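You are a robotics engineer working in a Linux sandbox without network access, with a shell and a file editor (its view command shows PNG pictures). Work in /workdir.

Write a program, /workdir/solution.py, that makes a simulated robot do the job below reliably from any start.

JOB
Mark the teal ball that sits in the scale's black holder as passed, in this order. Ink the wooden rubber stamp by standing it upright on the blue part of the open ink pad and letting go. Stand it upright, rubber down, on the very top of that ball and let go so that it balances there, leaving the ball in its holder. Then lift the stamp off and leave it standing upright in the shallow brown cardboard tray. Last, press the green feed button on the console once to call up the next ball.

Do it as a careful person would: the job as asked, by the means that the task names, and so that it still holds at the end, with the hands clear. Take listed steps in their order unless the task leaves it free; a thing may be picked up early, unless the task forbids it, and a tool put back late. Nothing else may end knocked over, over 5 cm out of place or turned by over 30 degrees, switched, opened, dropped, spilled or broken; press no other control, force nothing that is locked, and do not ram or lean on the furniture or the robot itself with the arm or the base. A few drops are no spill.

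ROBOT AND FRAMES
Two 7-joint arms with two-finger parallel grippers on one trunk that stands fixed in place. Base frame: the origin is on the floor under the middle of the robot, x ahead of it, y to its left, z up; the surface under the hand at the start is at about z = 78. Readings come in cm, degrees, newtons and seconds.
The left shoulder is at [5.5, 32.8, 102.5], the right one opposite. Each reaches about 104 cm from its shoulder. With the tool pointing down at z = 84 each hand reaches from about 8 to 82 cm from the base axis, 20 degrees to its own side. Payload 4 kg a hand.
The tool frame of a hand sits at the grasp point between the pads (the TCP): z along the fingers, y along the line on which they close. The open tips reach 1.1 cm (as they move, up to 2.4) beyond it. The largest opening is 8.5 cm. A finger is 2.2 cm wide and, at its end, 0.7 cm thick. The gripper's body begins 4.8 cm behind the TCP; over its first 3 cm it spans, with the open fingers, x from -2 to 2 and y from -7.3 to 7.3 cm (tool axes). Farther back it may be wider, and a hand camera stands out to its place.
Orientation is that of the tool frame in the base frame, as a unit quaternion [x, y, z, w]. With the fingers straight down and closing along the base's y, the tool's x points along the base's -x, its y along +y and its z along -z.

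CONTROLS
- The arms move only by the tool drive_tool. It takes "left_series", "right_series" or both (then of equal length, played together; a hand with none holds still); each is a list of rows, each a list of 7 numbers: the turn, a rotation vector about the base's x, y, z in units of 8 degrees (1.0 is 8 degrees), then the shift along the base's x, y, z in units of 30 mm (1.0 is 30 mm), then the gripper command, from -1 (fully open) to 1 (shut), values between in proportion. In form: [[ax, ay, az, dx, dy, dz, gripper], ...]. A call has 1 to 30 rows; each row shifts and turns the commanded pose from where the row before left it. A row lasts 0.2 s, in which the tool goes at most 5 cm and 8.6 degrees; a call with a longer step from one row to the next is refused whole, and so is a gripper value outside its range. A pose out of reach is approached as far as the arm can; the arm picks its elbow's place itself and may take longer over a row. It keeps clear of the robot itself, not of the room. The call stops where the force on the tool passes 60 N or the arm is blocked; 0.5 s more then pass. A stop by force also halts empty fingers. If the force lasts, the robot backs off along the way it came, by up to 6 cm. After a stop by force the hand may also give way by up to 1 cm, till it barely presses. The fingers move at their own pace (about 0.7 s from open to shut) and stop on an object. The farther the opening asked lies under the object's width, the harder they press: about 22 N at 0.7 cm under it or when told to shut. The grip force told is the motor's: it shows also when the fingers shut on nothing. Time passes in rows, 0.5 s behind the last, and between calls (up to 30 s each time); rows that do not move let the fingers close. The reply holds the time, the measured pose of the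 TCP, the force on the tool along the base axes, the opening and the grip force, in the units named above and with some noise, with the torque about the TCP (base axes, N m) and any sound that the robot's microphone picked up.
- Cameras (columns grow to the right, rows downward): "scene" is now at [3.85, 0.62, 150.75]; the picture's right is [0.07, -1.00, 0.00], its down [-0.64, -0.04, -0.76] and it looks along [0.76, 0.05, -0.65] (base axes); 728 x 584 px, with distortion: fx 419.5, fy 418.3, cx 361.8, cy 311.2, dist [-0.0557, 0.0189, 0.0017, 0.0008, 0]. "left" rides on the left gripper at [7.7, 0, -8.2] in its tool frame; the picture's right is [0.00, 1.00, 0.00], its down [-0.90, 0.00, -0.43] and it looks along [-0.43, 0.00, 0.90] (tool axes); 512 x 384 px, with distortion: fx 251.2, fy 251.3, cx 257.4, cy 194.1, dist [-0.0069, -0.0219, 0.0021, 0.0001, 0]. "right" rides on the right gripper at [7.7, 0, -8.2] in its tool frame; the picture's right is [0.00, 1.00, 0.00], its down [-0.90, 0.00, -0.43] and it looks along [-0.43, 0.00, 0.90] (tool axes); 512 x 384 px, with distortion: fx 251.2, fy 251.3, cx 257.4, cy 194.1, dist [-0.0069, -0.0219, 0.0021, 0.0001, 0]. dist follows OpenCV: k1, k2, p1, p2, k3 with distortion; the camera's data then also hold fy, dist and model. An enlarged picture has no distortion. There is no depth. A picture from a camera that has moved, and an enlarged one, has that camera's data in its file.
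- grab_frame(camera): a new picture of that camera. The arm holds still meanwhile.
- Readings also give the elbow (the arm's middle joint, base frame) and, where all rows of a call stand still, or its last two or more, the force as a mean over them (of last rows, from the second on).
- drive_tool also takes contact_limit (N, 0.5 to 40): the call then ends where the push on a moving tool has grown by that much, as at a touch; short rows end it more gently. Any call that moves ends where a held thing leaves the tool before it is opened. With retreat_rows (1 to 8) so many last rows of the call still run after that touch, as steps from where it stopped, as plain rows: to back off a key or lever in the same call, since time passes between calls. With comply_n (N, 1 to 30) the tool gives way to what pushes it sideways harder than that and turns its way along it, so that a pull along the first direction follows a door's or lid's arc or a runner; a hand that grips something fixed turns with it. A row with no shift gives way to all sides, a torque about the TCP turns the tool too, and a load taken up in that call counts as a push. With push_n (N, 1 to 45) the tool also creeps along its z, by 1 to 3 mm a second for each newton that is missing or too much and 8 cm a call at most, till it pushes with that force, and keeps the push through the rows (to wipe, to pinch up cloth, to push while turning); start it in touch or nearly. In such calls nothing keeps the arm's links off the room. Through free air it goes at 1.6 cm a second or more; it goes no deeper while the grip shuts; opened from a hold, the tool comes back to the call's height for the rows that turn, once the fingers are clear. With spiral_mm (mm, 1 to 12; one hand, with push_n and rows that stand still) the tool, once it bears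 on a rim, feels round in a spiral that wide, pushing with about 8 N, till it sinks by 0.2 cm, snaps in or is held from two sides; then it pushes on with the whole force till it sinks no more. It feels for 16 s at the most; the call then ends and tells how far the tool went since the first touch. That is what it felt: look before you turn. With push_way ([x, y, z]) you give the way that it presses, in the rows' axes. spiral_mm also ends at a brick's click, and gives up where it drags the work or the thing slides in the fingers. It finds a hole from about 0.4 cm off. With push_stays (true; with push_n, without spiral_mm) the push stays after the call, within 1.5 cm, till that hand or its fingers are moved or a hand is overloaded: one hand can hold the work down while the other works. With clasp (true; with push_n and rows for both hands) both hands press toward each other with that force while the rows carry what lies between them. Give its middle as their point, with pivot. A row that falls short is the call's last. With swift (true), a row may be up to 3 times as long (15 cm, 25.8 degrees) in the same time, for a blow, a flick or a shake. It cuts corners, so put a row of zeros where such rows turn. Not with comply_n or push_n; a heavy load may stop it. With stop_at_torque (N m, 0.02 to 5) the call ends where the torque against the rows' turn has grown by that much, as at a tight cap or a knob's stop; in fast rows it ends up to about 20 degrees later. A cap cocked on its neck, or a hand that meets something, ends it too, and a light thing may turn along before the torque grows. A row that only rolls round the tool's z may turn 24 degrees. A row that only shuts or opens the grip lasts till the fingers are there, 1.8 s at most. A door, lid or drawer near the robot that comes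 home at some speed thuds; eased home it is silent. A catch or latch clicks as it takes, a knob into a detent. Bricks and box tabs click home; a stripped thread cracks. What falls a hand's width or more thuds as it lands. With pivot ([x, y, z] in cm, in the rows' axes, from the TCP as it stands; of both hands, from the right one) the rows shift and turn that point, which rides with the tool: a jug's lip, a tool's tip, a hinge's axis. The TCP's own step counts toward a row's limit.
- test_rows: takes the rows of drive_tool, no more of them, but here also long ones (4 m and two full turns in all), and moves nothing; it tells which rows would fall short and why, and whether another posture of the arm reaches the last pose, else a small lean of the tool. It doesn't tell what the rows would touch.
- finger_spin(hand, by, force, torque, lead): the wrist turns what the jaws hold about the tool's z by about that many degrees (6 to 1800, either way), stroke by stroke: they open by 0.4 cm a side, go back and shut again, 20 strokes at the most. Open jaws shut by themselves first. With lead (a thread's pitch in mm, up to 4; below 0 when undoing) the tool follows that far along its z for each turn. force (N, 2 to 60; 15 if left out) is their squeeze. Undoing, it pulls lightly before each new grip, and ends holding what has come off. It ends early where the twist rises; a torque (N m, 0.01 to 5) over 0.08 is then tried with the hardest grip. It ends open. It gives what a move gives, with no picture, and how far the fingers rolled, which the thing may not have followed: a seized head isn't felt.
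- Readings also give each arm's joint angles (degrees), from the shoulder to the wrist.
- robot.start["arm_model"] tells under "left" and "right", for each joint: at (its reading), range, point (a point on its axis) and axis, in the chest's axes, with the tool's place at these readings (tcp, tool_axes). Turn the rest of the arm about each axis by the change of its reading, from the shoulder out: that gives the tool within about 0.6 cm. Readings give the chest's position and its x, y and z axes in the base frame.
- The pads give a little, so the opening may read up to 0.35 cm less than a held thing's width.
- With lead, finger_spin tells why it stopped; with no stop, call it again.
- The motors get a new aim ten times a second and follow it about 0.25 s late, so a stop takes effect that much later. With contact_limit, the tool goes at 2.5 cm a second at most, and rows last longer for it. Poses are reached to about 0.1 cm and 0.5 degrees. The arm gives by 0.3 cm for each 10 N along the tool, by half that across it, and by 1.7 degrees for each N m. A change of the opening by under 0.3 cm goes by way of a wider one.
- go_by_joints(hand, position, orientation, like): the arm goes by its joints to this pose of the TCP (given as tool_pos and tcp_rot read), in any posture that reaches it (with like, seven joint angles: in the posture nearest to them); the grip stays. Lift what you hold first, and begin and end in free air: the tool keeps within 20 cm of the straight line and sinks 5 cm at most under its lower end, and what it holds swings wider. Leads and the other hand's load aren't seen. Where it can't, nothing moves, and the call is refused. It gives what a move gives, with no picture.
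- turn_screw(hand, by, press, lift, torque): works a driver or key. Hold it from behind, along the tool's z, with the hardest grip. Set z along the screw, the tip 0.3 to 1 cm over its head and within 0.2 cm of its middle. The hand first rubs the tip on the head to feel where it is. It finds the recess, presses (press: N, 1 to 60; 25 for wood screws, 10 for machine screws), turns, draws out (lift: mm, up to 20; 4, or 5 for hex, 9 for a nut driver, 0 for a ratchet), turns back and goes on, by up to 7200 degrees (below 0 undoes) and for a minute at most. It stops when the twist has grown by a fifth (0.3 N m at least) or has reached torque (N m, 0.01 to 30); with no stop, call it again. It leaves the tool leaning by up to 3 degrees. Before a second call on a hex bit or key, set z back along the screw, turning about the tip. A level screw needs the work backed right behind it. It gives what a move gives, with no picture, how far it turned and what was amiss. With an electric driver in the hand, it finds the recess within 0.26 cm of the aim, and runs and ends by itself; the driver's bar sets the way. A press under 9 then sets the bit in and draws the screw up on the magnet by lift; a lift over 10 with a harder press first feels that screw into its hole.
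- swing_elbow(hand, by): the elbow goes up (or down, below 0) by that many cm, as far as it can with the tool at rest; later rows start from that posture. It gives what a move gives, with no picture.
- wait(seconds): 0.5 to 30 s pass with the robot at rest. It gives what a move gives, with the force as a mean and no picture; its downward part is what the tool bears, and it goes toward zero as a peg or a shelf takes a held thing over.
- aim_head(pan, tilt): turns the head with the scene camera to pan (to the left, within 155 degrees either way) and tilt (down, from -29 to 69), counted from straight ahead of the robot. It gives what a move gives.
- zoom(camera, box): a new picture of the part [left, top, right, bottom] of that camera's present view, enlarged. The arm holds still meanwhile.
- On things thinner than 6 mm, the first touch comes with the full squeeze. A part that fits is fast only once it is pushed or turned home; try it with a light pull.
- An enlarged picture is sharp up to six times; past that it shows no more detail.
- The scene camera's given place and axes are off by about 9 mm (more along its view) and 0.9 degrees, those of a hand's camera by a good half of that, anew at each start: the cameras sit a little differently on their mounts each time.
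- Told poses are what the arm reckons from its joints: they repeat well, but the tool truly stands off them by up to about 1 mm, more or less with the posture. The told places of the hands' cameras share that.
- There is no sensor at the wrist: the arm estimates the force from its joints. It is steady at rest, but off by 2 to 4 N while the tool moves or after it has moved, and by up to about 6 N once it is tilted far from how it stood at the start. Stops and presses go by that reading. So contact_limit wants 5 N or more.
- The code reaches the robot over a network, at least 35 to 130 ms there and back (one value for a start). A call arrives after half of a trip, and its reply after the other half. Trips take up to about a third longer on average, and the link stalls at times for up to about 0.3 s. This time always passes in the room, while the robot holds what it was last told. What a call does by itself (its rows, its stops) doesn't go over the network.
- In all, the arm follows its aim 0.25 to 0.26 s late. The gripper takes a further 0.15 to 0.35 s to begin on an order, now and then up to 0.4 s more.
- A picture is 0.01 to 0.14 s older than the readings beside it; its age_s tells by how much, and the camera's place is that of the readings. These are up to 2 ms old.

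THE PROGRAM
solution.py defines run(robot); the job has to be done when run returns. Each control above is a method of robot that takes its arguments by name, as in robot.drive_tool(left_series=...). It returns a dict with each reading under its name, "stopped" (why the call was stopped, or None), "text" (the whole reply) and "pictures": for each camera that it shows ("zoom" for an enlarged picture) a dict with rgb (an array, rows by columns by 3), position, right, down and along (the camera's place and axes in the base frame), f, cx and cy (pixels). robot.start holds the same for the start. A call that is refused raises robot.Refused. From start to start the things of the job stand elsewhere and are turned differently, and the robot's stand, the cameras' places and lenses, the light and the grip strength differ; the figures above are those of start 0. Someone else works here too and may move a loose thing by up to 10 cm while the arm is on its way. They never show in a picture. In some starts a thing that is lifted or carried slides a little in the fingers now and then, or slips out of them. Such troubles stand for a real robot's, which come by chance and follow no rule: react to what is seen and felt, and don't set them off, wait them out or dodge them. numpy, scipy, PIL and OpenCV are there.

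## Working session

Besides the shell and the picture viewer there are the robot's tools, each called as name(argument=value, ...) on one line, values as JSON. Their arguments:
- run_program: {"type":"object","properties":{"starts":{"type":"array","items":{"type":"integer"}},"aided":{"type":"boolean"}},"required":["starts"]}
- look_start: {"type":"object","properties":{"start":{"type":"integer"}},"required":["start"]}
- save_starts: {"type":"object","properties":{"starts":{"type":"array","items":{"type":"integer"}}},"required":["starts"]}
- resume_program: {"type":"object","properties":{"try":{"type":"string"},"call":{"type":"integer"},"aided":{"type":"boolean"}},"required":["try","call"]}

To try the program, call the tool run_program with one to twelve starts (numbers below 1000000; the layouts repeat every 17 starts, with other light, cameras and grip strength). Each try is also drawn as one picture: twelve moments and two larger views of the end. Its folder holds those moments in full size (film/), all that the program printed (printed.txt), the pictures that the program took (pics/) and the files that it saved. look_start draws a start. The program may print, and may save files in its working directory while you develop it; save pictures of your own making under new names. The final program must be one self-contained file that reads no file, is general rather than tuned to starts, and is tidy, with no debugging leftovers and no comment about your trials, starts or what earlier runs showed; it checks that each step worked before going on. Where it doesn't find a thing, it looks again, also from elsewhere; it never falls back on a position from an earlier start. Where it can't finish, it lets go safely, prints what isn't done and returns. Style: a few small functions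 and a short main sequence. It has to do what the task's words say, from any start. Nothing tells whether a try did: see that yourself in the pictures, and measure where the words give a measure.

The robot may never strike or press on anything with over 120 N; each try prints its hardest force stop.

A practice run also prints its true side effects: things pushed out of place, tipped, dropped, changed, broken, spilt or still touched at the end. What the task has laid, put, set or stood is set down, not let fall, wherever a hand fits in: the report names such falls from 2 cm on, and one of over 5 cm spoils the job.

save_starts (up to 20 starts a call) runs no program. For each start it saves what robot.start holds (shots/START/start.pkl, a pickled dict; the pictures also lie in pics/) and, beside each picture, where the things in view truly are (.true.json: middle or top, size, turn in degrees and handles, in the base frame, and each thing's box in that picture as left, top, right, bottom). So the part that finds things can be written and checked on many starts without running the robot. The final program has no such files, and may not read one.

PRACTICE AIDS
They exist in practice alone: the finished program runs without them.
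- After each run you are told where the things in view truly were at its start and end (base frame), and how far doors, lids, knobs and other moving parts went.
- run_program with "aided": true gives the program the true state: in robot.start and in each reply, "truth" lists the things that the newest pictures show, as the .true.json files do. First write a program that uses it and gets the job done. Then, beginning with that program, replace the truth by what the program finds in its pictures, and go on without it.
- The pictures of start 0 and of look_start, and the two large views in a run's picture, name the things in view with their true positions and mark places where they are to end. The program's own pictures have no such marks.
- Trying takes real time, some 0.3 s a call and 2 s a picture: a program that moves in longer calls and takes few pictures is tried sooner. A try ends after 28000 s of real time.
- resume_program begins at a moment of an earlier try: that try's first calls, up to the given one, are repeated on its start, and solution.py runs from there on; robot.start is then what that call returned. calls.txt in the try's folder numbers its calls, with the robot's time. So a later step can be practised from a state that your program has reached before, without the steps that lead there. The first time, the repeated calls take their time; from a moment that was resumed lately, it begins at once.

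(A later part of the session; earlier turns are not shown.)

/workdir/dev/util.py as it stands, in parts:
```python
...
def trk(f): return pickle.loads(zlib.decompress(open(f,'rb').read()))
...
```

run_program(starts=[40,41,42,43,44,45,46,47,48,49], aided=false)

```text
start 40: the program ran to its end; ended at 181 s after 109 calls; force stops 0; side effects: none; picture: runs/021_start40/film.png
truly, at the start (base frame, cm): rubber stamp middle [35.5, -6.1, 81.7], turned -175.0 degrees; ink pad top [45.5, -4.0, 79.4], turned -68.0 degrees; soccer ball middle [69.8, -21.9, 113.0], turned -90.0 degrees; box lid top [44.7, 36.3, 78.4], turned 110.0 degrees; feed button middle [65.8, 13.5, 83.9], slid to -0.0 (shut 0.0, open 0.4); scale ball holder middle [69.9, -21.9, 100.5], slid to 0.06 (shut -0.1, open 0.4); box lid middle [44.7, 36.3, 80.0], turned 110.0 degrees; ink pad middle [48.9, -2.6, 78.8], turned -68.0 degrees; calibrate button middle [65.8, -0.6, 83.9], slid to -0.0 (shut 0.0, open 0.4); emergency stop middle [72.9, -4.5, 85.9], slid to 0.0 (shut 0.0, open 0.8); main switch middle [66.6, 20.5, 84.5], turned to 90.0 degrees (shut 0.0, open 90.0); air valve lever middle [69.1, 32.0, 84.0], turned to 90.0 degrees (shut 0.0, open 90.0); tare button middle [65.8, 4.1, 83.9], slid to -0.0 (shut 0.0, open 0.4)
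truly, at the end (base frame, cm): rubber stamp middle [44.8, 36.5, 82.1], turned 171.0 degrees; ink pad top [45.5, -4.0, 79.4], turned -68.0 degrees; soccer ball middle [69.8, -21.9, 113.0], turned -90.0 degrees; box lid top [44.7, 36.3, 78.4], turned 111.0 degrees; feed button middle [65.8, 13.5, 83.9], slid to -0.0 (shut 0.0, open 0.4); reset button middle [65.8, 8.8, 83.9], slid to -0.0 (shut 0.0, open 0.4); main switch middle [66.6, 20.5, 84.5], turned to 90.0 degrees (shut 0.0, open 90.0); tare button middle [65.8, 4.1, 83.9], slid to -0.0 (shut 0.0, open 0.4); calibrate button middle [65.8, -0.6, 83.9], slid to -0.0 (shut 0.0, open 0.4); emergency stop middle [72.9, -4.5, 85.9], slid to 0.0 (shut 0.0, open 0.8); air valve lever middle [69.1, 32.0, 84.0], turned to 90.0 degrees (shut 0.0, open 90.0); ink pad middle [48.9, -2.6, 78.8], turned -68.0 degrees; ball stand middle [90.0, 17.0, 79.4], turned -90.0 degrees; test weight middle [81.0, 35.2, 80.9], turned -90.0 degrees; box lid middle [44.7, 36.3, 80.0], turned 111.0 degrees; scale ball holder middle [69.9, -21.9, 100.5], slid to 0.06 (shut -0.1, open 0.4)
truly, parts that move: feed button slides from 0 (shut) to 4 (open) mm: -0 at the start, -0 to 4 on the way, -0 at the end; scale ball holder slides from -1 (shut) to 4 (open) mm: 0.6 at the start, 0.6 to 0.7 on the way, 0.6 at the end; calibrate button slides from 0 (shut) to 4 (open) mm: -0 at the start, -0 to -0 on the way, -0 at the end; emergency stop slides from 0 (shut) to 8 (open) mm: 0 at the start, 0 to 0 on the way, 0 at the end; main switch turns from 0 (shut) to 90 (open) degrees: 90 at the start, 90 to 90 on the way, 90 at the end; air valve lever turns from 0 (shut) to 90 (open) degrees: 90 at the start, 90 to 90 on the way, 90 at the end; tare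 button slides from 0 (shut) to 4 (open) mm: -0 at the start, -0 to -0 on the way, -0 at the end; reset button slides from 0 (shut) to 4 (open) mm: -0 at the start, -0 to -0 on the way, -0 at the end

start 41: the program ran to its end; ended at 196 s after 116 calls; force stops 0; side effects: none; picture: runs/021_start41/film.png
truly, at the start (base frame, cm): rubber stamp middle [34.7, -9.3, 81.7], turned 125.0 degrees; ink pad top [44.7, 1.3, 79.4], turned -84.0 degrees; soccer ball middle [69.8, -16.9, 113.0], turned -90.0 degrees; box lid top [43.5, 32.9, 78.4], turned 106.0 degrees; feed button middle [65.8, 18.5, 83.9], slid to -0.0 (shut 0.0, open 0.4); scale ball holder middle [69.9, -16.9, 100.5], slid to 0.06 (shut -0.1, open 0.4); box lid middle [43.5, 32.9, 80.0], turned 106.0 degrees; main switch middle [66.6, 25.5, 84.5], turned to 90.0 degrees (shut 0.0, open 90.0); ink pad middle [48.3, 1.7, 78.8], turned -84.0 degrees; air valve lever middle [69.1, 37.0, 84.0], turned to 90.0 degrees (shut 0.0, open 90.0); emergency stop middle [72.9, 0.5, 85.9], slid to 0.0 (shut 0.0, open 0.8); calibrate button middle [65.8, 4.4, 83.9], slid to -0.0 (shut 0.0, open 0.4); index card middle [43.0, -48.0, 78.1], turned -87.0 degrees
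truly, at the end (base frame, cm): rubber stamp middle [43.6, 32.9, 82.1], turned 135.0 degrees; ink pad top [44.7, 1.3, 79.4], turned -84.0 degrees; soccer ball middle [69.8, -16.9, 113.0], turned -90.0 degrees; box lid top [43.5, 32.9, 78.4], turned 106.0 degrees; feed button middle [65.8, 18.5, 83.9], slid to -0.0 (shut 0.0, open 0.4); reset button middle [65.8, 13.8, 83.9], slid to -0.0 (shut 0.0, open 0.4); main switch middle [66.6, 25.5, 84.5], turned to 90.0 degrees (shut 0.0, open 90.0); tare button middle [65.8, 9.1, 83.9], slid to -0.0 (shut 0.0, open 0.4); calibrate button middle [65.8, 4.4, 83.9], slid to -0.0 (shut 0.0, open 0.4); emergency stop middle [72.9, 0.5, 85.9], slid to 0.0 (shut 0.0, open 0.8); air valve lever middle [69.1, 37.0, 84.0], turned to 90.0 degrees (shut 0.0, open 90.0); ink pad middle [48.3, 1.6, 78.8], turned -84.0 degrees; box lid middle [43.5, 32.9, 80.0], turned 106.0 degrees; ball stand middle [90.0, 22.0, 79.4], turned -90.0 degrees; test weight middle [76.3, 45.5, 80.9], turned -90.0 degrees; scale ball holder middle [69.9, -16.9, 100.5], slid to 0.06 (shut -0.1, open 0.4)
truly, parts that move: feed button slides from 0 (shut) to 4 (open) mm: -0 at the start, -0 to 4 on the way, -0 at the end; scale ball holder slides from -1 (shut) to 4 (open) mm: 0.6 at the start, 0.6 to 0.8 on the way, 0.6 at the end; main switch turns from 0 (shut) to 90 (open) degrees: 90 at the start, 90 to 90 on the way, 90 at the end; air valve lever turns from 0 (shut) to 90 (open) degrees: 90 at the start, 90 to 90 on the way, 90 at the end; emergency stop slides from 0 (shut) to 8 (open) mm: 0 at the start, 0 to 0 on the way, 0 at the end; calibrate button slides from 0 (shut) to 4 (open) mm: -0 at the start, -0 to -0 on the way, -0 at the end; tare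 button slides from 0 (shut) to 4 (open) mm: -0 at the start, -0 to -0 on the way, -0 at the end; reset button slides from 0 (shut) to 4 (open) mm: -0 at the start, -0 to -0 on the way, -0 at the end

start 42: the program ran to its end; ended at 220 s after 141 calls; force stops 0; side effects: none; picture: runs/021_start42/film.png
truly, at the start (base frame, cm): rubber stamp middle [42.6, -19.2, 81.7], turned 70.0 degrees; ink pad top [48.8, -2.0, 79.4], turned -160.0 degrees; soccer ball middle [74.8, -16.9, 113.0], turned -90.0 degrees; box lid top [52.0, 20.8, 78.4], turned -90.0 degrees; feed button middle [70.8, 18.5, 83.9], slid to -0.0 (shut 0.0, open 0.4); index card middle [48.0, -48.0, 78.1], turned -87.0 degrees; index card middle [48.0, -65.0, 78.1], turned -92.0 degrees; box lid middle [52.0, 20.8, 80.0], turned -90.0 degrees; lid middle [71.0, -80.0, 99.0], turned -90.0 degrees; scale ball holder middle [74.9, -16.9, 100.5], slid to 0.06 (shut -0.1, open 0.4)
truly, at the end (base frame, cm): rubber stamp middle [52.1, 20.8, 82.1], turned 77.0 degrees; ink pad top [48.9, -1.9, 79.4], turned -160.0 degrees; soccer ball middle [74.8, -16.9, 113.0], turned -90.0 degrees; box lid top [52.0, 20.8, 78.4], turned -90.0 degrees; feed button middle [70.8, 18.5, 83.9], slid to -0.0 (shut 0.0, open 0.4); reset button middle [70.8, 13.8, 83.9], slid to -0.0 (shut 0.0, open 0.4); main switch middle [71.6, 25.5, 84.5], turned to 90.0 degrees (shut 0.0, open 90.0); tare button middle [70.8, 9.1, 83.9], slid to -0.0 (shut 0.0, open 0.4); calibrate button middle [70.8, 4.4, 83.9], slid to -0.0 (shut 0.0, open 0.4); emergency stop middle [77.9, 0.5, 85.9], slid to 0.0 (shut 0.0, open 0.8); box lid middle [52.0, 20.8, 80.0], turned -90.0 degrees; air valve lever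 middle [74.1, 37.0, 84.0], turned to 90.0 degrees (shut 0.0, open 90.0); test weight middle [86.0, 32.3, 80.9], turned -90.0 degrees; ball stand middle [95.0, 22.0, 79.4], turned -90.0 degrees; ink pad middle [50.1, -5.3, 78.8], turned -160.0 degrees; pressure gauge middle [69.8, 43.7, 79.1], turned -92.0 degrees
truly, parts that move: feed button slides from 0 (shut) to 4 (open) mm: -0 at the start, -0 to 4 on the way, -0 at the end; scale ball holder slides from -1 (shut) to 4 (open) mm: 0.6 at the start, 0.6 to 0.8 on the way, 0.6 at the end; calibrate button slides from 0 (shut) to 4 (open) mm: -0 at the start, -0 to -0 on the way, -0 at the end; emergency stop slides from 0 (shut) to 8 (open) mm: 0 at the start, 0 to 0 on the way, 0 at the end; tare button slides from 0 (shut) to 4 (open) mm: -0 at the start, -0 to -0 on the way, -0 at the end; reset button slides from 0 (shut) to 4 (open) mm: -0 at the start, -0 to -0 on the way, -0 at the end; main switch turns from 0 (shut) to 90 (open) degrees: 90 at the start, 90 to 90 on the way, 90 at the end; air valve lever turns from 0 (shut) to 90 (open) degrees: 90 at the start, 90 to 90 on the way, 90 at the end
mark_ball: the stamp slipped out of the fingers

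start 43: the program ran to its end; ended at 173 s after 113 calls; force stops 0; side effects: none; picture: runs/021_start43/film.png
truly, at the start (base frame, cm): rubber stamp middle [34.8, -14.7, 81.7], turned -23.0 degrees; ink pad top [56.1, -12.4, 79.4], turned 20.0 degrees; soccer ball middle [69.8, -16.9, 113.0], turned -90.0 degrees; box lid top [47.5, 30.5, 78.4], turned -84.0 degrees; feed button middle [65.8, 18.5, 83.9], slid to -0.0 (shut 0.0, open 0.4); scale ball holder middle [69.9, -16.9, 100.5], slid to 0.06 (shut -0.1, open 0.4); box lid middle [47.5, 30.5, 80.0], turned -84.0 degrees; ink pad middle [54.9, -9.0, 78.8], turned 20.0 degrees; main switch middle [66.6, 25.5, 84.5], turned to 90.0 degrees (shut 0.0, open 90.0); air valve lever middle [69.1, 37.0, 84.0], turned to 90.0 degrees (shut 0.0, open 90.0); emergency stop middle [72.9, 0.5, 85.9], slid to 0.0 (shut 0.0, open 0.8); calibrate button middle [65.8, 4.4, 83.9], slid to -0.0 (shut 0.0, open 0.4); index card middle [43.0, -48.0, 78.1], turned -87.0 degrees
truly, at the end (base frame, cm): rubber stamp middle [47.7, 30.5, 82.1], turned 66.0 degrees; ink pad top [56.1, -12.4, 79.4], turned 20.0 degrees; soccer ball middle [69.8, -16.9, 113.0], turned -90.0 degrees; box lid top [47.5, 30.5, 78.4], turned -84.0 degrees; feed button middle [65.8, 18.5, 83.9], slid to -0.0 (shut 0.0, open 0.4); reset button middle [65.8, 13.8, 83.9], slid to -0.0 (shut 0.0, open 0.4); main switch middle [66.6, 25.5, 84.5], turned to 90.0 degrees (shut 0.0, open 90.0); tare button middle [65.8, 9.1, 83.9], slid to -0.0 (shut 0.0, open 0.4); calibrate button middle [65.8, 4.4, 83.9], slid to -0.0 (shut 0.0, open 0.4); emergency stop middle [72.9, 0.5, 85.9], slid to 0.0 (shut 0.0, open 0.8); air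 valve lever middle [69.1, 37.0, 84.0], turned to 90.0 degrees (shut 0.0, open 90.0); box lid middle [47.5, 30.5, 80.0], turned -84.0 degrees; test weight middle [81.0, 33.8, 80.9], turned -90.0 degrees; ball stand middle [90.0, 22.0, 79.4], turned -90.0 degrees; ink pad middle [54.9, -9.0, 78.8], turned 20.0 degrees; pressure gauge middle [65.0, 45.2, 79.1], turned -90.0 degrees
truly, parts that move: feed button slides from 0 (shut) to 4 (open) mm: -0 at the start, -0 to 4 on the way, -0 at the end; scale ball holder slides from -1 (shut) to 4 (open) mm: 0.6 at the start, 0.6 to 0.7 on the way, 0.6 at the end; main switch turns from 0 (shut) to 90 (open) degrees: 90 at the start, 90 to 90 on the way, 90 at the end; air valve lever turns from 0 (shut) to 90 (open) degrees: 90 at the start, 90 to 90 on the way, 90 at the end; emergency stop slides from 0 (shut) to 8 (open) mm: 0 at the start, 0 to 0 on the way, 0 at the end; calibrate button slides from 0 (shut) to 4 (open) mm: -0 at the start, -0 to -0 on the way, -0 at the end; tare button slides from 0 (shut) to 4 (open) mm: -0 at the start, -0 to -0 on the way, -0 at the end; reset button slides from 0 (shut) to 4 (open) mm: -0 at the start, -0 to -0 on the way, -0 at the end

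start 44: the program ran to its end; ended at 161 s after 101 calls; force stops 0; side effects: none; picture: runs/021_start44/film.png
truly, at the start (base frame, cm): rubber stamp middle [45.7, -9.8, 81.7], turned -82.0 degrees; ink pad top [56.2, 0.5, 79.4], turned -94.0 degrees; soccer ball middle [79.8, -21.9, 113.0], turned -90.0 degrees; box lid top [54.7, 29.6, 78.4], turned -87.0 degrees; feed button middle [75.8, 13.5, 83.9], slid to -0.0 (shut 0.0, open 0.4); scale ball holder middle [79.9, -21.9, 100.5], slid to 0.06 (shut -0.1, open 0.4); box lid middle [54.7, 29.6, 80.0], turned -87.0 degrees; ink pad middle [59.8, 0.3, 78.8], turned -94.0 degrees
truly, at the end (base frame, cm): rubber stamp middle [54.8, 29.5, 82.1], turned -14.0 degrees; ink pad top [56.2, 0.6, 79.4], turned -94.0 degrees; soccer ball middle [79.8, -21.9, 113.0], turned -90.0 degrees; box lid top [54.7, 29.6, 78.4], turned -87.0 degrees; feed button middle [75.8, 13.5, 83.9], slid to -0.0 (shut 0.0, open 0.4); reset button middle [75.8, 8.8, 83.9], slid to -0.0 (shut 0.0, open 0.4); main switch middle [76.6, 20.5, 84.5], turned to 90.0 degrees (shut 0.0, open 90.0); tare button middle [75.8, 4.1, 83.9], slid to -0.0 (shut 0.0, open 0.4); calibrate button middle [75.8, -0.6, 83.9], slid to -0.0 (shut 0.0, open 0.4); emergency stop middle [82.9, -4.5, 85.9], slid to 0.0 (shut 0.0, open 0.8); air valve lever middle [79.1, 32.0, 84.0], turned to 90.0 degrees (shut 0.0, open 90.0); ink pad middle [59.8, 0.3, 78.8], turned -94.0 degrees; box lid middle [54.7, 29.6, 80.0], turned -87.0 degrees; ball stand middle [100.0, 17.0, 79.4], turned -90.0 degrees; test weight middle [86.0, 40.5, 80.9], turned -90.0 degrees; test weight middle [94.0, 40.5, 80.4], turned -90.0 degrees
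truly, parts that move: feed button slides from 0 (shut) to 4 (open) mm: -0 at the start, -0 to 4 on the way, -0 at the end; scale ball holder slides from -1 (shut) to 4 (open) mm: 0.6 at the start, 0.6 to 0.7 on the way, 0.6 at the end; calibrate button slides from 0 (shut) to 4 (open) mm: -0 at the start, -0 to -0 on the way, -0 at the end; emergency stop slides from 0 (shut) to 8 (open) mm: 0 at the start, 0 to 0 on the way, 0 at the end; tare button slides from 0 (shut) to 4 (open) mm: -0 at the start, -0 to -0 on the way, -0 at the end; reset button slides from 0 (shut) to 4 (open) mm: -0 at the start, -0 to -0 on the way, -0 at the end; main switch turns from 0 (shut) to 90 (open) degrees: 90 at the start, 90 to 90 on the way, 90 at the end; air valve lever turns from 0 (shut) to 90 (open) degrees: 90 at the start, 90 to 90 on the way, 90 at the end

start 45: the program ran to its end; ended at 273 s after 159 calls; force stops 0; side effects: none; picture: runs/021_start45/film.png
truly, at the start (base frame, cm): rubber stamp middle [51.9, -21.3, 81.7], turned 56.0 degrees; ink pad top [55.5, -5.7, 79.4], turned 67.0 degrees; soccer ball middle [79.8, -16.9, 113.0], turned -90.0 degrees; box lid top [52.2, 30.2, 78.4], turned 4.0 degrees; feed button middle [75.8, 18.5, 83.9], slid to -0.0 (shut 0.0, open 0.4); index card middle [53.0, -48.0, 78.1], turned -87.0 degrees; box lid middle [52.2, 30.2, 80.0], turned 4.0 degrees; index card middle [53.0, -65.0, 78.1], turned -92.0 degrees
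truly, at the end (base frame, cm): rubber stamp middle [52.0, 30.0, 82.1], turned -11.0 degrees; ink pad top [55.5, -5.6, 79.4], turned 67.0 degrees; soccer ball middle [79.8, -16.9, 113.0], turned -90.0 degrees; box lid top [52.1, 30.2, 78.4], turned 4.0 degrees; feed button middle [75.8, 18.5, 83.9], slid to -0.0 (shut 0.0, open 0.4); reset button middle [75.8, 13.8, 83.9], slid to -0.0 (shut 0.0, open 0.4); tare button middle [75.8, 9.1, 83.9], slid to -0.0 (shut 0.0, open 0.4); main switch middle [76.6, 25.5, 84.5], turned to 90.0 degrees (shut 0.0, open 90.0); calibrate button middle [75.8, 4.4, 83.9], slid to -0.0 (shut 0.0, open 0.4); emergency stop middle [82.9, 0.5, 85.9], slid to 0.0 (shut 0.0, open 0.8); air valve lever middle [79.1, 37.0, 84.0], turned to 90.0 degrees (shut 0.0, open 90.0); test weight middle [91.0, 33.0, 80.9], turned -90.0 degrees; box lid middle [52.1, 30.2, 80.0], turned 4.0 degrees; ball stand middle [100.0, 22.0, 79.4], turned -90.0 degrees; ink pad middle [52.2, -4.3, 78.8], turned 67.0 degrees; pressure gauge middle [75.0, 44.4, 79.1], turned -90.0 degrees
truly, parts that move: feed button slides from 0 (shut) to 4 (open) mm: -0 at the start, -0 to 4 on the way, -0 at the end; scale ball holder slides from -1 (shut) to 4 (open) mm: 0.6 at the start, 0.6 to 0.7 on the way, 0.6 at the end; calibrate button slides from 0 (shut) to 4 (open) mm: -0 at the start, -0 to -0 on the way, -0 at the end; emergency stop slides from 0 (shut) to 8 (open) mm: 0 at the start, 0 to 0 on the way, 0 at the end; tare button slides from 0 (shut) to 4 (open) mm: -0 at the start, -0 to -0 on the way, -0 at the end; reset button slides from 0 (shut) to 4 (open) mm: -0 at the start, -0 to -0 on the way, -0 at the end; main switch turns from 0 (shut) to 90 (open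) degrees: 90 at the start, 90 to 90 on the way, 90 at the end; air valve lever turns from 0 (shut) to 90 (open) degrees: 90 at the start, 90 to 90 on the way, 90 at the end
ink_stamp: the stamp slipped out of the fingers
ink_stamp: the arm cannot get there
ink_stamp: the stamp slipped out of the fingers

start 46: the program ran to its end; ended at 167 s after 107 calls; force stops 0; side effects: none; picture: runs/021_start46/film.png
truly, at the start (base frame, cm): rubber stamp middle [46.7, -3.4, 81.7], turned -121.0 degrees; ink pad top [59.8, 3.5, 79.4], turned -7.0 degrees; soccer ball middle [74.8, -21.9, 113.0], turned -90.0 degrees; box lid top [47.1, 29.0, 78.4], turned -90.0 degrees; feed button middle [70.8, 13.5, 83.9], slid to -0.0 (shut 0.0, open 0.4); scale ball holder middle [74.9, -21.9, 100.5], slid to 0.06 (shut -0.1, open 0.4); box lid middle [47.1, 29.0, 80.0], turned -90.0 degrees; calibrate button middle [70.8, -0.6, 83.9], slid to -0.0 (shut 0.0, open 0.4); emergency stop middle [77.9, -4.5, 85.9], slid to 0.0 (shut 0.0, open 0.8)
truly, at the end (base frame, cm): rubber stamp middle [47.0, 29.2, 82.1], turned -105.0 degrees; ink pad top [59.7, 3.5, 79.4], turned -7.0 degrees; soccer ball middle [74.8, -21.9, 113.0], turned -90.0 degrees; box lid top [47.1, 29.0, 78.4], turned -90.0 degrees; feed button middle [70.8, 13.5, 83.9], slid to -0.0 (shut 0.0, open 0.4); reset button middle [70.8, 8.8, 83.9], slid to -0.0 (shut 0.0, open 0.4); tare button middle [70.8, 4.1, 83.9], slid to -0.0 (shut 0.0, open 0.4); main switch middle [71.6, 20.5, 84.5], turned to 90.0 degrees (shut 0.0, open 90.0); calibrate button middle [70.8, -0.6, 83.9], slid to -0.0 (shut 0.0, open 0.4); ink pad middle [60.1, 7.0, 78.8], turned -7.0 degrees; emergency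 stop middle [77.9, -4.5, 85.9], slid to 0.0 (shut 0.0, open 0.8); air valve lever middle [74.1, 32.0, 84.0], turned to 90.0 degrees (shut 0.0, open 90.0); box lid middle [47.1, 29.0, 80.0], turned -90.0 degrees; ball stand middle [95.0, 17.0, 79.4], turned -90.0 degrees; scale ball holder middle [74.9, -21.9, 100.5], slid to 0.06 (shut -0.1, open 0.4); test weight middle [81.1, 40.5, 80.9], turned -90.0 degrees
truly, parts that move: feed button slides from 0 (shut) to 4 (open) mm: -0 at the start, -0 to 4 on the way, -0 at the end; scale ball holder slides from -1 (shut) to 4 (open) mm: 0.6 at the start, 0.6 to 0.7 on the way, 0.6 at the end; calibrate button slides from 0 (shut) to 4 (open) mm: -0 at the start, -0 to -0 on the way, -0 at the end; emergency stop slides from 0 (shut) to 8 (open) mm: 0 at the start, 0 to 0 on the way, 0 at the end; tare button slides from 0 (shut) to 4 (open) mm: -0 at the start, -0 to -0 on the way, -0 at the end; reset button slides from 0 (shut) to 4 (open) mm: -0 at the start, -0 to -0 on the way, -0 at the end; main switch turns from 0 (shut) to 90 (open) degrees: 90 at the start, 90 to 90 on the way, 90 at the end; air valve lever turns from 0 (shut) to 90 (open) degrees: 90 at the start, 90 to 90 on the way, 90 at the end

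start 47: the program ran to its end; ended at 180 s after 108 calls; force stops 0; side effects: none; picture: runs/021_start47/film.png
truly, at the start (base frame, cm): rubber stamp middle [47.7, -22.9, 81.7], turned -100.0 degrees; ink pad top [51.2, 5.3, 79.4], turned 127.0 degrees; soccer ball middle [79.8, -21.9, 113.0], turned -90.0 degrees; box lid top [53.3, 33.9, 78.4], turned -3.0 degrees; feed button middle [75.8, 13.5, 83.9], slid to -0.0 (shut 0.0, open 0.4); scale ball holder middle [79.9, -21.9, 100.5], slid to 0.06 (shut -0.1, open 0.4); box lid middle [53.3, 33.9, 80.0], turned -3.0 degrees; ink pad middle [48.3, 3.1, 78.8], turned 127.0 degrees
truly, at the end (base frame, cm): rubber stamp middle [53.4, 34.0, 82.1], turned 28.0 degrees; ink pad top [51.2, 5.3, 79.4], turned 127.0 degrees; soccer ball middle [79.8, -21.9, 113.0], turned -90.0 degrees; box lid top [53.3, 33.8, 78.4], turned -2.0 degrees; feed button middle [75.8, 13.5, 83.9], slid to -0.0 (shut 0.0, open 0.4); reset button middle [75.8, 8.8, 83.9], slid to -0.0 (shut 0.0, open 0.4); tare button middle [75.8, 4.1, 83.9], slid to -0.0 (shut 0.0, open 0.4); main switch middle [76.6, 20.5, 84.5], turned to 90.0 degrees (shut 0.0, open 90.0); calibrate button middle [75.8, -0.6, 83.9], slid to -0.0 (shut 0.0, open 0.4); emergency stop middle [82.9, -4.5, 85.9], slid to 0.0 (shut 0.0, open 0.8); air valve lever middle [79.1, 32.0, 84.0], turned to 90.0 degrees (shut 0.0, open 90.0); ink pad middle [48.3, 3.1, 78.8], turned 127.0 degrees; ball stand middle [100.0, 17.0, 79.4], turned -90.0 degrees; scale ball holder middle [79.9, -21.9, 100.5], slid to 0.06 (shut -0.1, open 0.4); box lid middle [53.3, 33.8, 80.0], turned -2.0 degrees; test weight middle [87.1, 40.5, 80.9], turned -90.0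 degrees
truly, parts that move: feed button slides from 0 (shut) to 4 (open) mm: -0 at the start, -0 to 4 on the way, -0 at the end; scale ball holder slides from -1 (shut) to 4 (open) mm: 0.6 at the start, 0.6 to 0.7 on the way, 0.6 at the end; calibrate button slides from 0 (shut) to 4 (open) mm: -0 at the start, -0 to -0 on the way, -0 at the end; emergency stop slides from 0 (shut) to 8 (open) mm: 0 at the start, 0 to 0 on the way, 0 at the end; tare button slides from 0 (shut) to 4 (open) mm: -0 at the start, -0 to -0 on the way, -0 at the end; reset button slides from 0 (shut) to 4 (open) mm: -0 at the start, -0 to -0 on the way, -0 at the end; main switch turns from 0 (shut) to 90 (open) degrees: 90 at the start, 90 to 90 on the way, 90 at the end; air valve lever turns from 0 (shut) to 90 (open) degrees: 90 at the start, 90 to 90 on the way, 90 at the end

start 48: the program ran to its end; ended at 175 s after 108 calls; force stops 0; side effects: none; picture: runs/021_start48/film.png
truly, at the start (base frame, cm): rubber stamp middle [48.0, -11.9, 81.7], turned 126.0 degrees; ink pad top [58.9, 2.5, 79.4], turned -132.0 degrees; soccer ball middle [79.8, -16.9, 113.0], turned -90.0 degrees; box lid top [51.3, 34.0, 78.4], turned -90.0 degrees; feed button middle [75.8, 18.5, 83.9], slid to -0.0 (shut 0.0, open 0.4); index card middle [53.0, -48.0, 78.1], turned -87.0 degrees; box lid middle [51.3, 34.0, 80.0], turned -90.0 degrees; index card middle [53.0, -65.0, 78.1], turned -92.0 degrees
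truly, at the end (base frame, cm): rubber stamp middle [51.3, 34.2, 82.1], turned 164.0 degrees; ink pad top [58.9, 2.5, 79.4], turned -132.0 degrees; soccer ball middle [79.8, -16.9, 113.0], turned -90.0 degrees; box lid top [51.3, 34.0, 78.4], turned -90.0 degrees; feed button middle [75.8, 18.5, 83.9], slid to -0.0 (shut 0.0, open 0.4); reset button middle [75.8, 13.8, 83.9], slid to -0.0 (shut 0.0, open 0.4); tare button middle [75.8, 9.1, 83.9], slid to -0.0 (shut 0.0, open 0.4); main switch middle [76.6, 25.5, 84.5], turned to 90.0 degrees (shut 0.0, open 90.0); calibrate button middle [75.8, 4.4, 83.9], slid to -0.0 (shut 0.0, open 0.4); emergency stop middle [82.9, 0.5, 85.9], slid to 0.0 (shut 0.0, open 0.8); air valve lever middle [79.1, 37.0, 84.0], turned to 90.0 degrees (shut 0.0, open 90.0); ink pad middle [61.6, 0.1, 78.8], turned -132.0 degrees; ball stand middle [100.0, 22.0, 79.4], turned -90.0 degrees; box lid middle [51.3, 34.0, 80.0], turned -90.0 degrees; scale ball holder middle [79.9, -16.9, 100.5], slid to 0.06 (shut -0.1, open 0.4); test weight middle [85.3, 45.5, 80.9], turned -90.0 degrees
truly, parts that move: feed button slides from 0 (shut) to 4 (open) mm: -0 at the start, -0 to 4 on the way, -0 at the end; scale ball holder slides from -1 (shut) to 4 (open) mm: 0.6 at the start, 0.6 to 0.7 on the way, 0.6 at the end; calibrate button slides from 0 (shut) to 4 (open) mm: -0 at the start, -0 to -0 on the way, -0 at the end; emergency stop slides from 0 (shut) to 8 (open) mm: 0 at the start, 0 to 0 on the way, 0 at the end; tare button slides from 0 (shut) to 4 (open) mm: -0 at the start, -0 to -0 on the way, -0 at the end; reset button slides from 0 (shut) to 4 (open) mm: -0 at the start, -0 to -0 on the way, -0 at the end; main switch turns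 from 0 (shut) to 90 (open) degrees: 90 at the start, 90 to 90 on the way, 90 at the end; air valve lever turns from 0 (shut) to 90 (open) degrees: 90 at the start, 90 to 90 on the way, 90 at the end

start 49: the program ran to its end; ended at 161 s after 106 calls; force stops 0; side effects: none; picture: runs/021_start49/film.png
truly, at the start (base frame, cm): rubber stamp middle [48.6, -27.8, 81.7], turned 92.0 degrees; ink pad top [56.6, -13.2, 79.4], turned -13.0 degrees; soccer ball middle [74.8, -21.9, 113.0], turned -90.0 degrees; box lid top [48.1, 28.5, 78.4], turned 89.0 degrees; feed button middle [70.8, 13.5, 83.9], slid to -0.0 (shut 0.0, open 0.4); scale ball holder middle [74.9, -21.9, 100.5], slid to 0.06 (shut -0.1, open 0.4); box lid middle [48.1, 28.5, 80.0], turned 89.0 degrees; ink pad middle [57.4, -9.7, 78.8], turned -13.0 degrees; calibrate button middle [70.8, -0.6, 83.9], slid to -0.0 (shut 0.0, open 0.4); emergency stop middle [77.9, -4.5, 85.9], slid to 0.0 (shut 0.0, open 0.8)
truly, at the end (base frame, cm): rubber stamp middle [48.4, 28.9, 82.1], turned -121.0 degrees; ink pad top [56.5, -13.2, 79.4], turned -13.0 degrees; soccer ball middle [74.8, -21.9, 113.0], turned -90.0 degrees; box lid top [48.1, 28.5, 78.4], turned 89.0 degrees; feed button middle [70.8, 13.5, 83.9], slid to -0.0 (shut 0.0, open 0.4); reset button middle [70.8, 8.8, 83.9], slid to -0.0 (shut 0.0, open 0.4); tare button middle [70.8, 4.1, 83.9], slid to -0.0 (shut 0.0, open 0.4); main switch middle [71.6, 20.5, 84.5], turned to 90.0 degrees (shut 0.0, open 90.0); calibrate button middle [70.8, -0.6, 83.9], slid to -0.0 (shut 0.0, open 0.4); emergency stop middle [77.9, -4.5, 85.9], slid to 0.0 (shut 0.0, open 0.8); air valve lever middle [74.1, 32.0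, 84.0], turned to 90.0 degrees (shut 0.0, open 90.0); test weight middle [86.0, 28.2, 80.9], turned -90.0 degrees; box lid middle [48.1, 28.5, 80.0], turned 89.0 degrees; ink pad middle [57.4, -9.7, 78.8], turned -13.0 degrees; ball stand middle [95.0, 17.0, 79.4], turned -90.0 degrees; pressure gauge middle [70.0, 39.6, 79.1], turned -90.0 degrees
truly, parts that move: feed button slides from 0 (shut) to 4 (open) mm: -0 at the start, -0 to 4 on the way, -0 at the end; scale ball holder slides from -1 (shut) to 4 (open) mm: 0.6 at the start, 0.6 to 0.7 on the way, 0.6 at the end; calibrate button slides from 0 (shut) to 4 (open) mm: -0 at the start, -0 to -0 on the way, -0 at the end; emergency stop slides from 0 (shut) to 8 (open) mm: 0 at the start, 0 to 0 on the way, 0 at the end; tare button slides from 0 (shut) to 4 (open) mm: -0 at the start, -0 to -0 on the way, -0 at the end; reset button slides from 0 (shut) to 4 (open) mm: -0 at the start, -0 to -0 on the way, -0 at the end; main switch turns from 0 (shut) to 90 (open) degrees: 90 at the start, 90 to 90 on the way, 90 at the end; air valve lever turns from 0 (shut) to 90 (open) degrees: 90 at the start, 90 to 90 on the way, 90 at the end
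```

```bash
cd /workdir/dev; cat > verify.py <<'E'
import sys,glob,re,cv2,numpy as np
def shots(run):
    calls=[l.split() for l in open(run+'/calls.txt') if l[0].isdigit()]
    pics=[f for f in sorted(glob.glob(run+'/pics/*.png')) if '/000_' not in f]
    k=0;out=[];prev=None
    for c in calls:
        if c[3] in('zoom','grab_frame'):
            if prev=='wait': out.append(pics[k])
            k+=1
        prev=c[3]
    assert k==len(pics),(run,k,len(pics))
    return out,pics[-1]
rows=[]
for run in sorted(sum([glob.glob('../runs/'+g) for g in sys.argv[2:]],[])):
    s,last=shots(run); print(run,len(s))
    ims=[]
    for f in s[-3:]+[last]:
        im=cv2.resize(cv2.imread(f),(200,150),interpolation=cv2.INTER_AREA);ims.append(im)
    cv2.putText(ims[0],run.split('start')[1],(3,16),0,.6,(0,255,255),2)
    rows.append(np.hstack(ims))
if len(rows)%2: rows.append(rows[0]*0)
h=len(rows)//2
cv2.imwrite(sys.argv[1],np.hstack([np.vstack(rows[:h]),np.vstack(rows[h:])]))
E
python3 verify.py a.png '021_*'
```

```text
../runs/021_start40 3
../runs/021_start41 3
../runs/021_start42 4
../runs/021_start43 3
../runs/021_start44 3
../runs/021_start45 3
../runs/021_start46 3
../runs/021_start47 3
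../runs/021_start48 3
../runs/021_start49 3
```

View /workdir/dev/a.png

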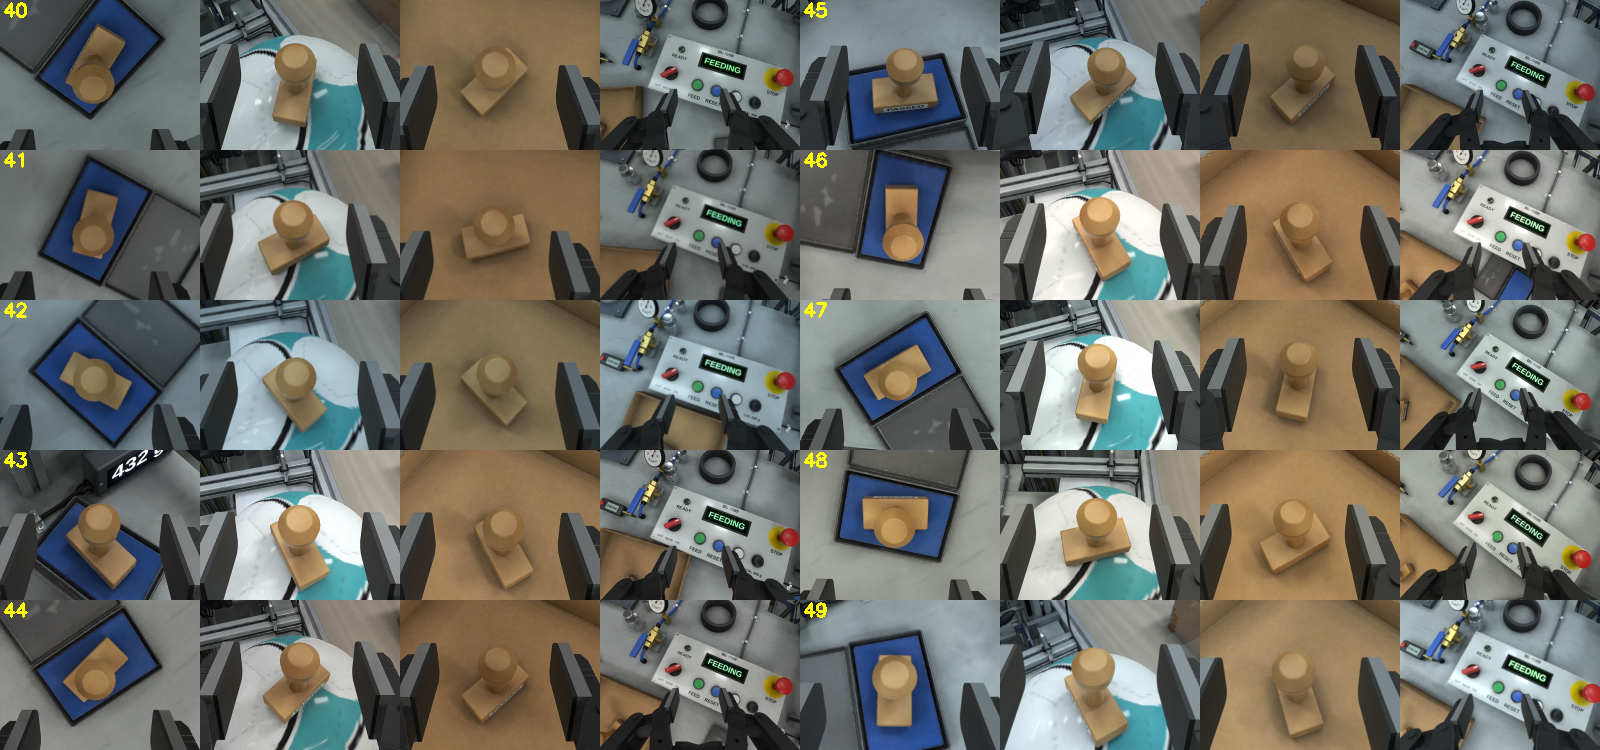

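View /workdir/runs/021_start45/film.png

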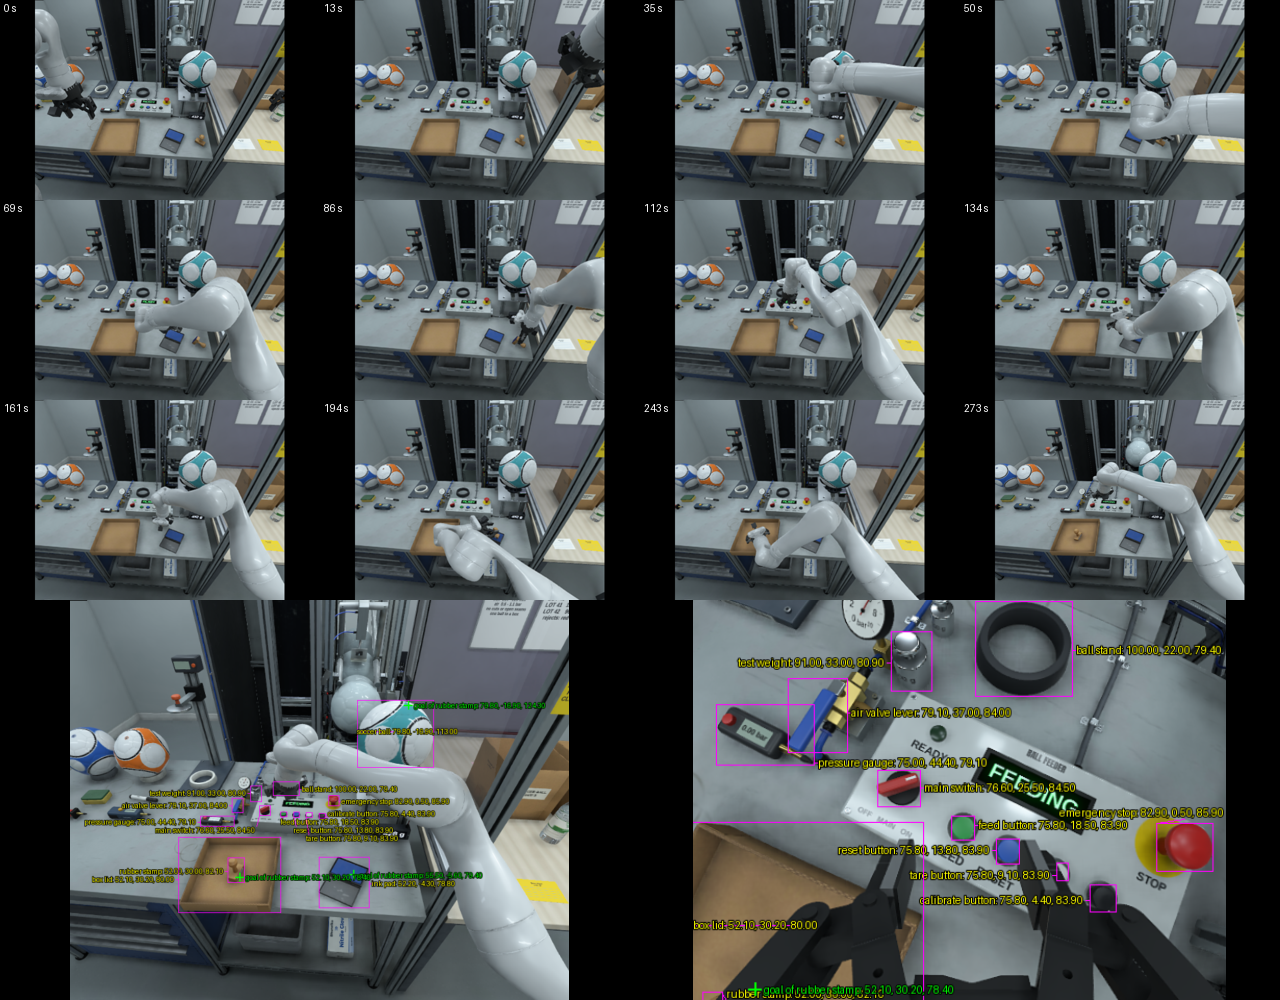

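```bash
cd /workdir/dev; cp ../solution.py old/final_021.py; cat > t_top.py <<'E'
from util import *
for r in sorted(glob.glob('../runs/01[45]_*')+glob.glob('../runs/020_*')):
    o=[]
    for f in sorted(glob.glob(r+'/trk_*track*')):
        d=trk(f);t=d['truth'].get('rubber stamp');b=d['truth'].get('soccer ball')
        if d['thing']=='stamp' and t['centre'][2]>120: o.append('%.2f/%s'%(np.hypot(*(np.array(t['centre'])-b['centre'])[:2]),t['tilt']))
    print(r[8:],*o)
E
python3 t_top.py
```

```text
014_start19 0.50/2 0.50/2 0.50/2
014_start23 0.45/2 0.45/2 0.45/2
014_start24 0.14/1 0.14/1 0.14/1
014_start25 0.30/1 0.30/1 0.30/1
014_start27 0.22/1 0.22/1 0.22/1
014_start28 0.10/0 0.10/0 0.10/0
015_start29 0.20/1 0.20/1 0.20/1
015_start30 0.20/1 0.20/1 0.20/1
015_start31 0.14/1 0.14/1 0.14/1
015_start32 0.10/0 0.10/0 0.10/0
015_start33 0.42/2 0.42/2 0.42/2
015_start35 0.22/1 0.22/1 0.22/1
015_start36 0.32/2 0.32/2 0.32/2
015_start37 0.20/1 0.20/1 0.20/1
015_start38 0.20/1 0.20/1 0.20/1
015_start39 0.28/1 0.28/1 0.28/1
020_start19 0.41/2 0.41/2 0.41/2
020_start21 0.22/1 0.22/1 0.22/1
020_start24 0.32/1 0.32/1 0.32/1
020_start25 0.73/3 0.73/3 0.73/3
020_start28 0.10/1 0.10/1 0.10/1
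020_start31 0.42/2 0.42/2 0.42/2
```

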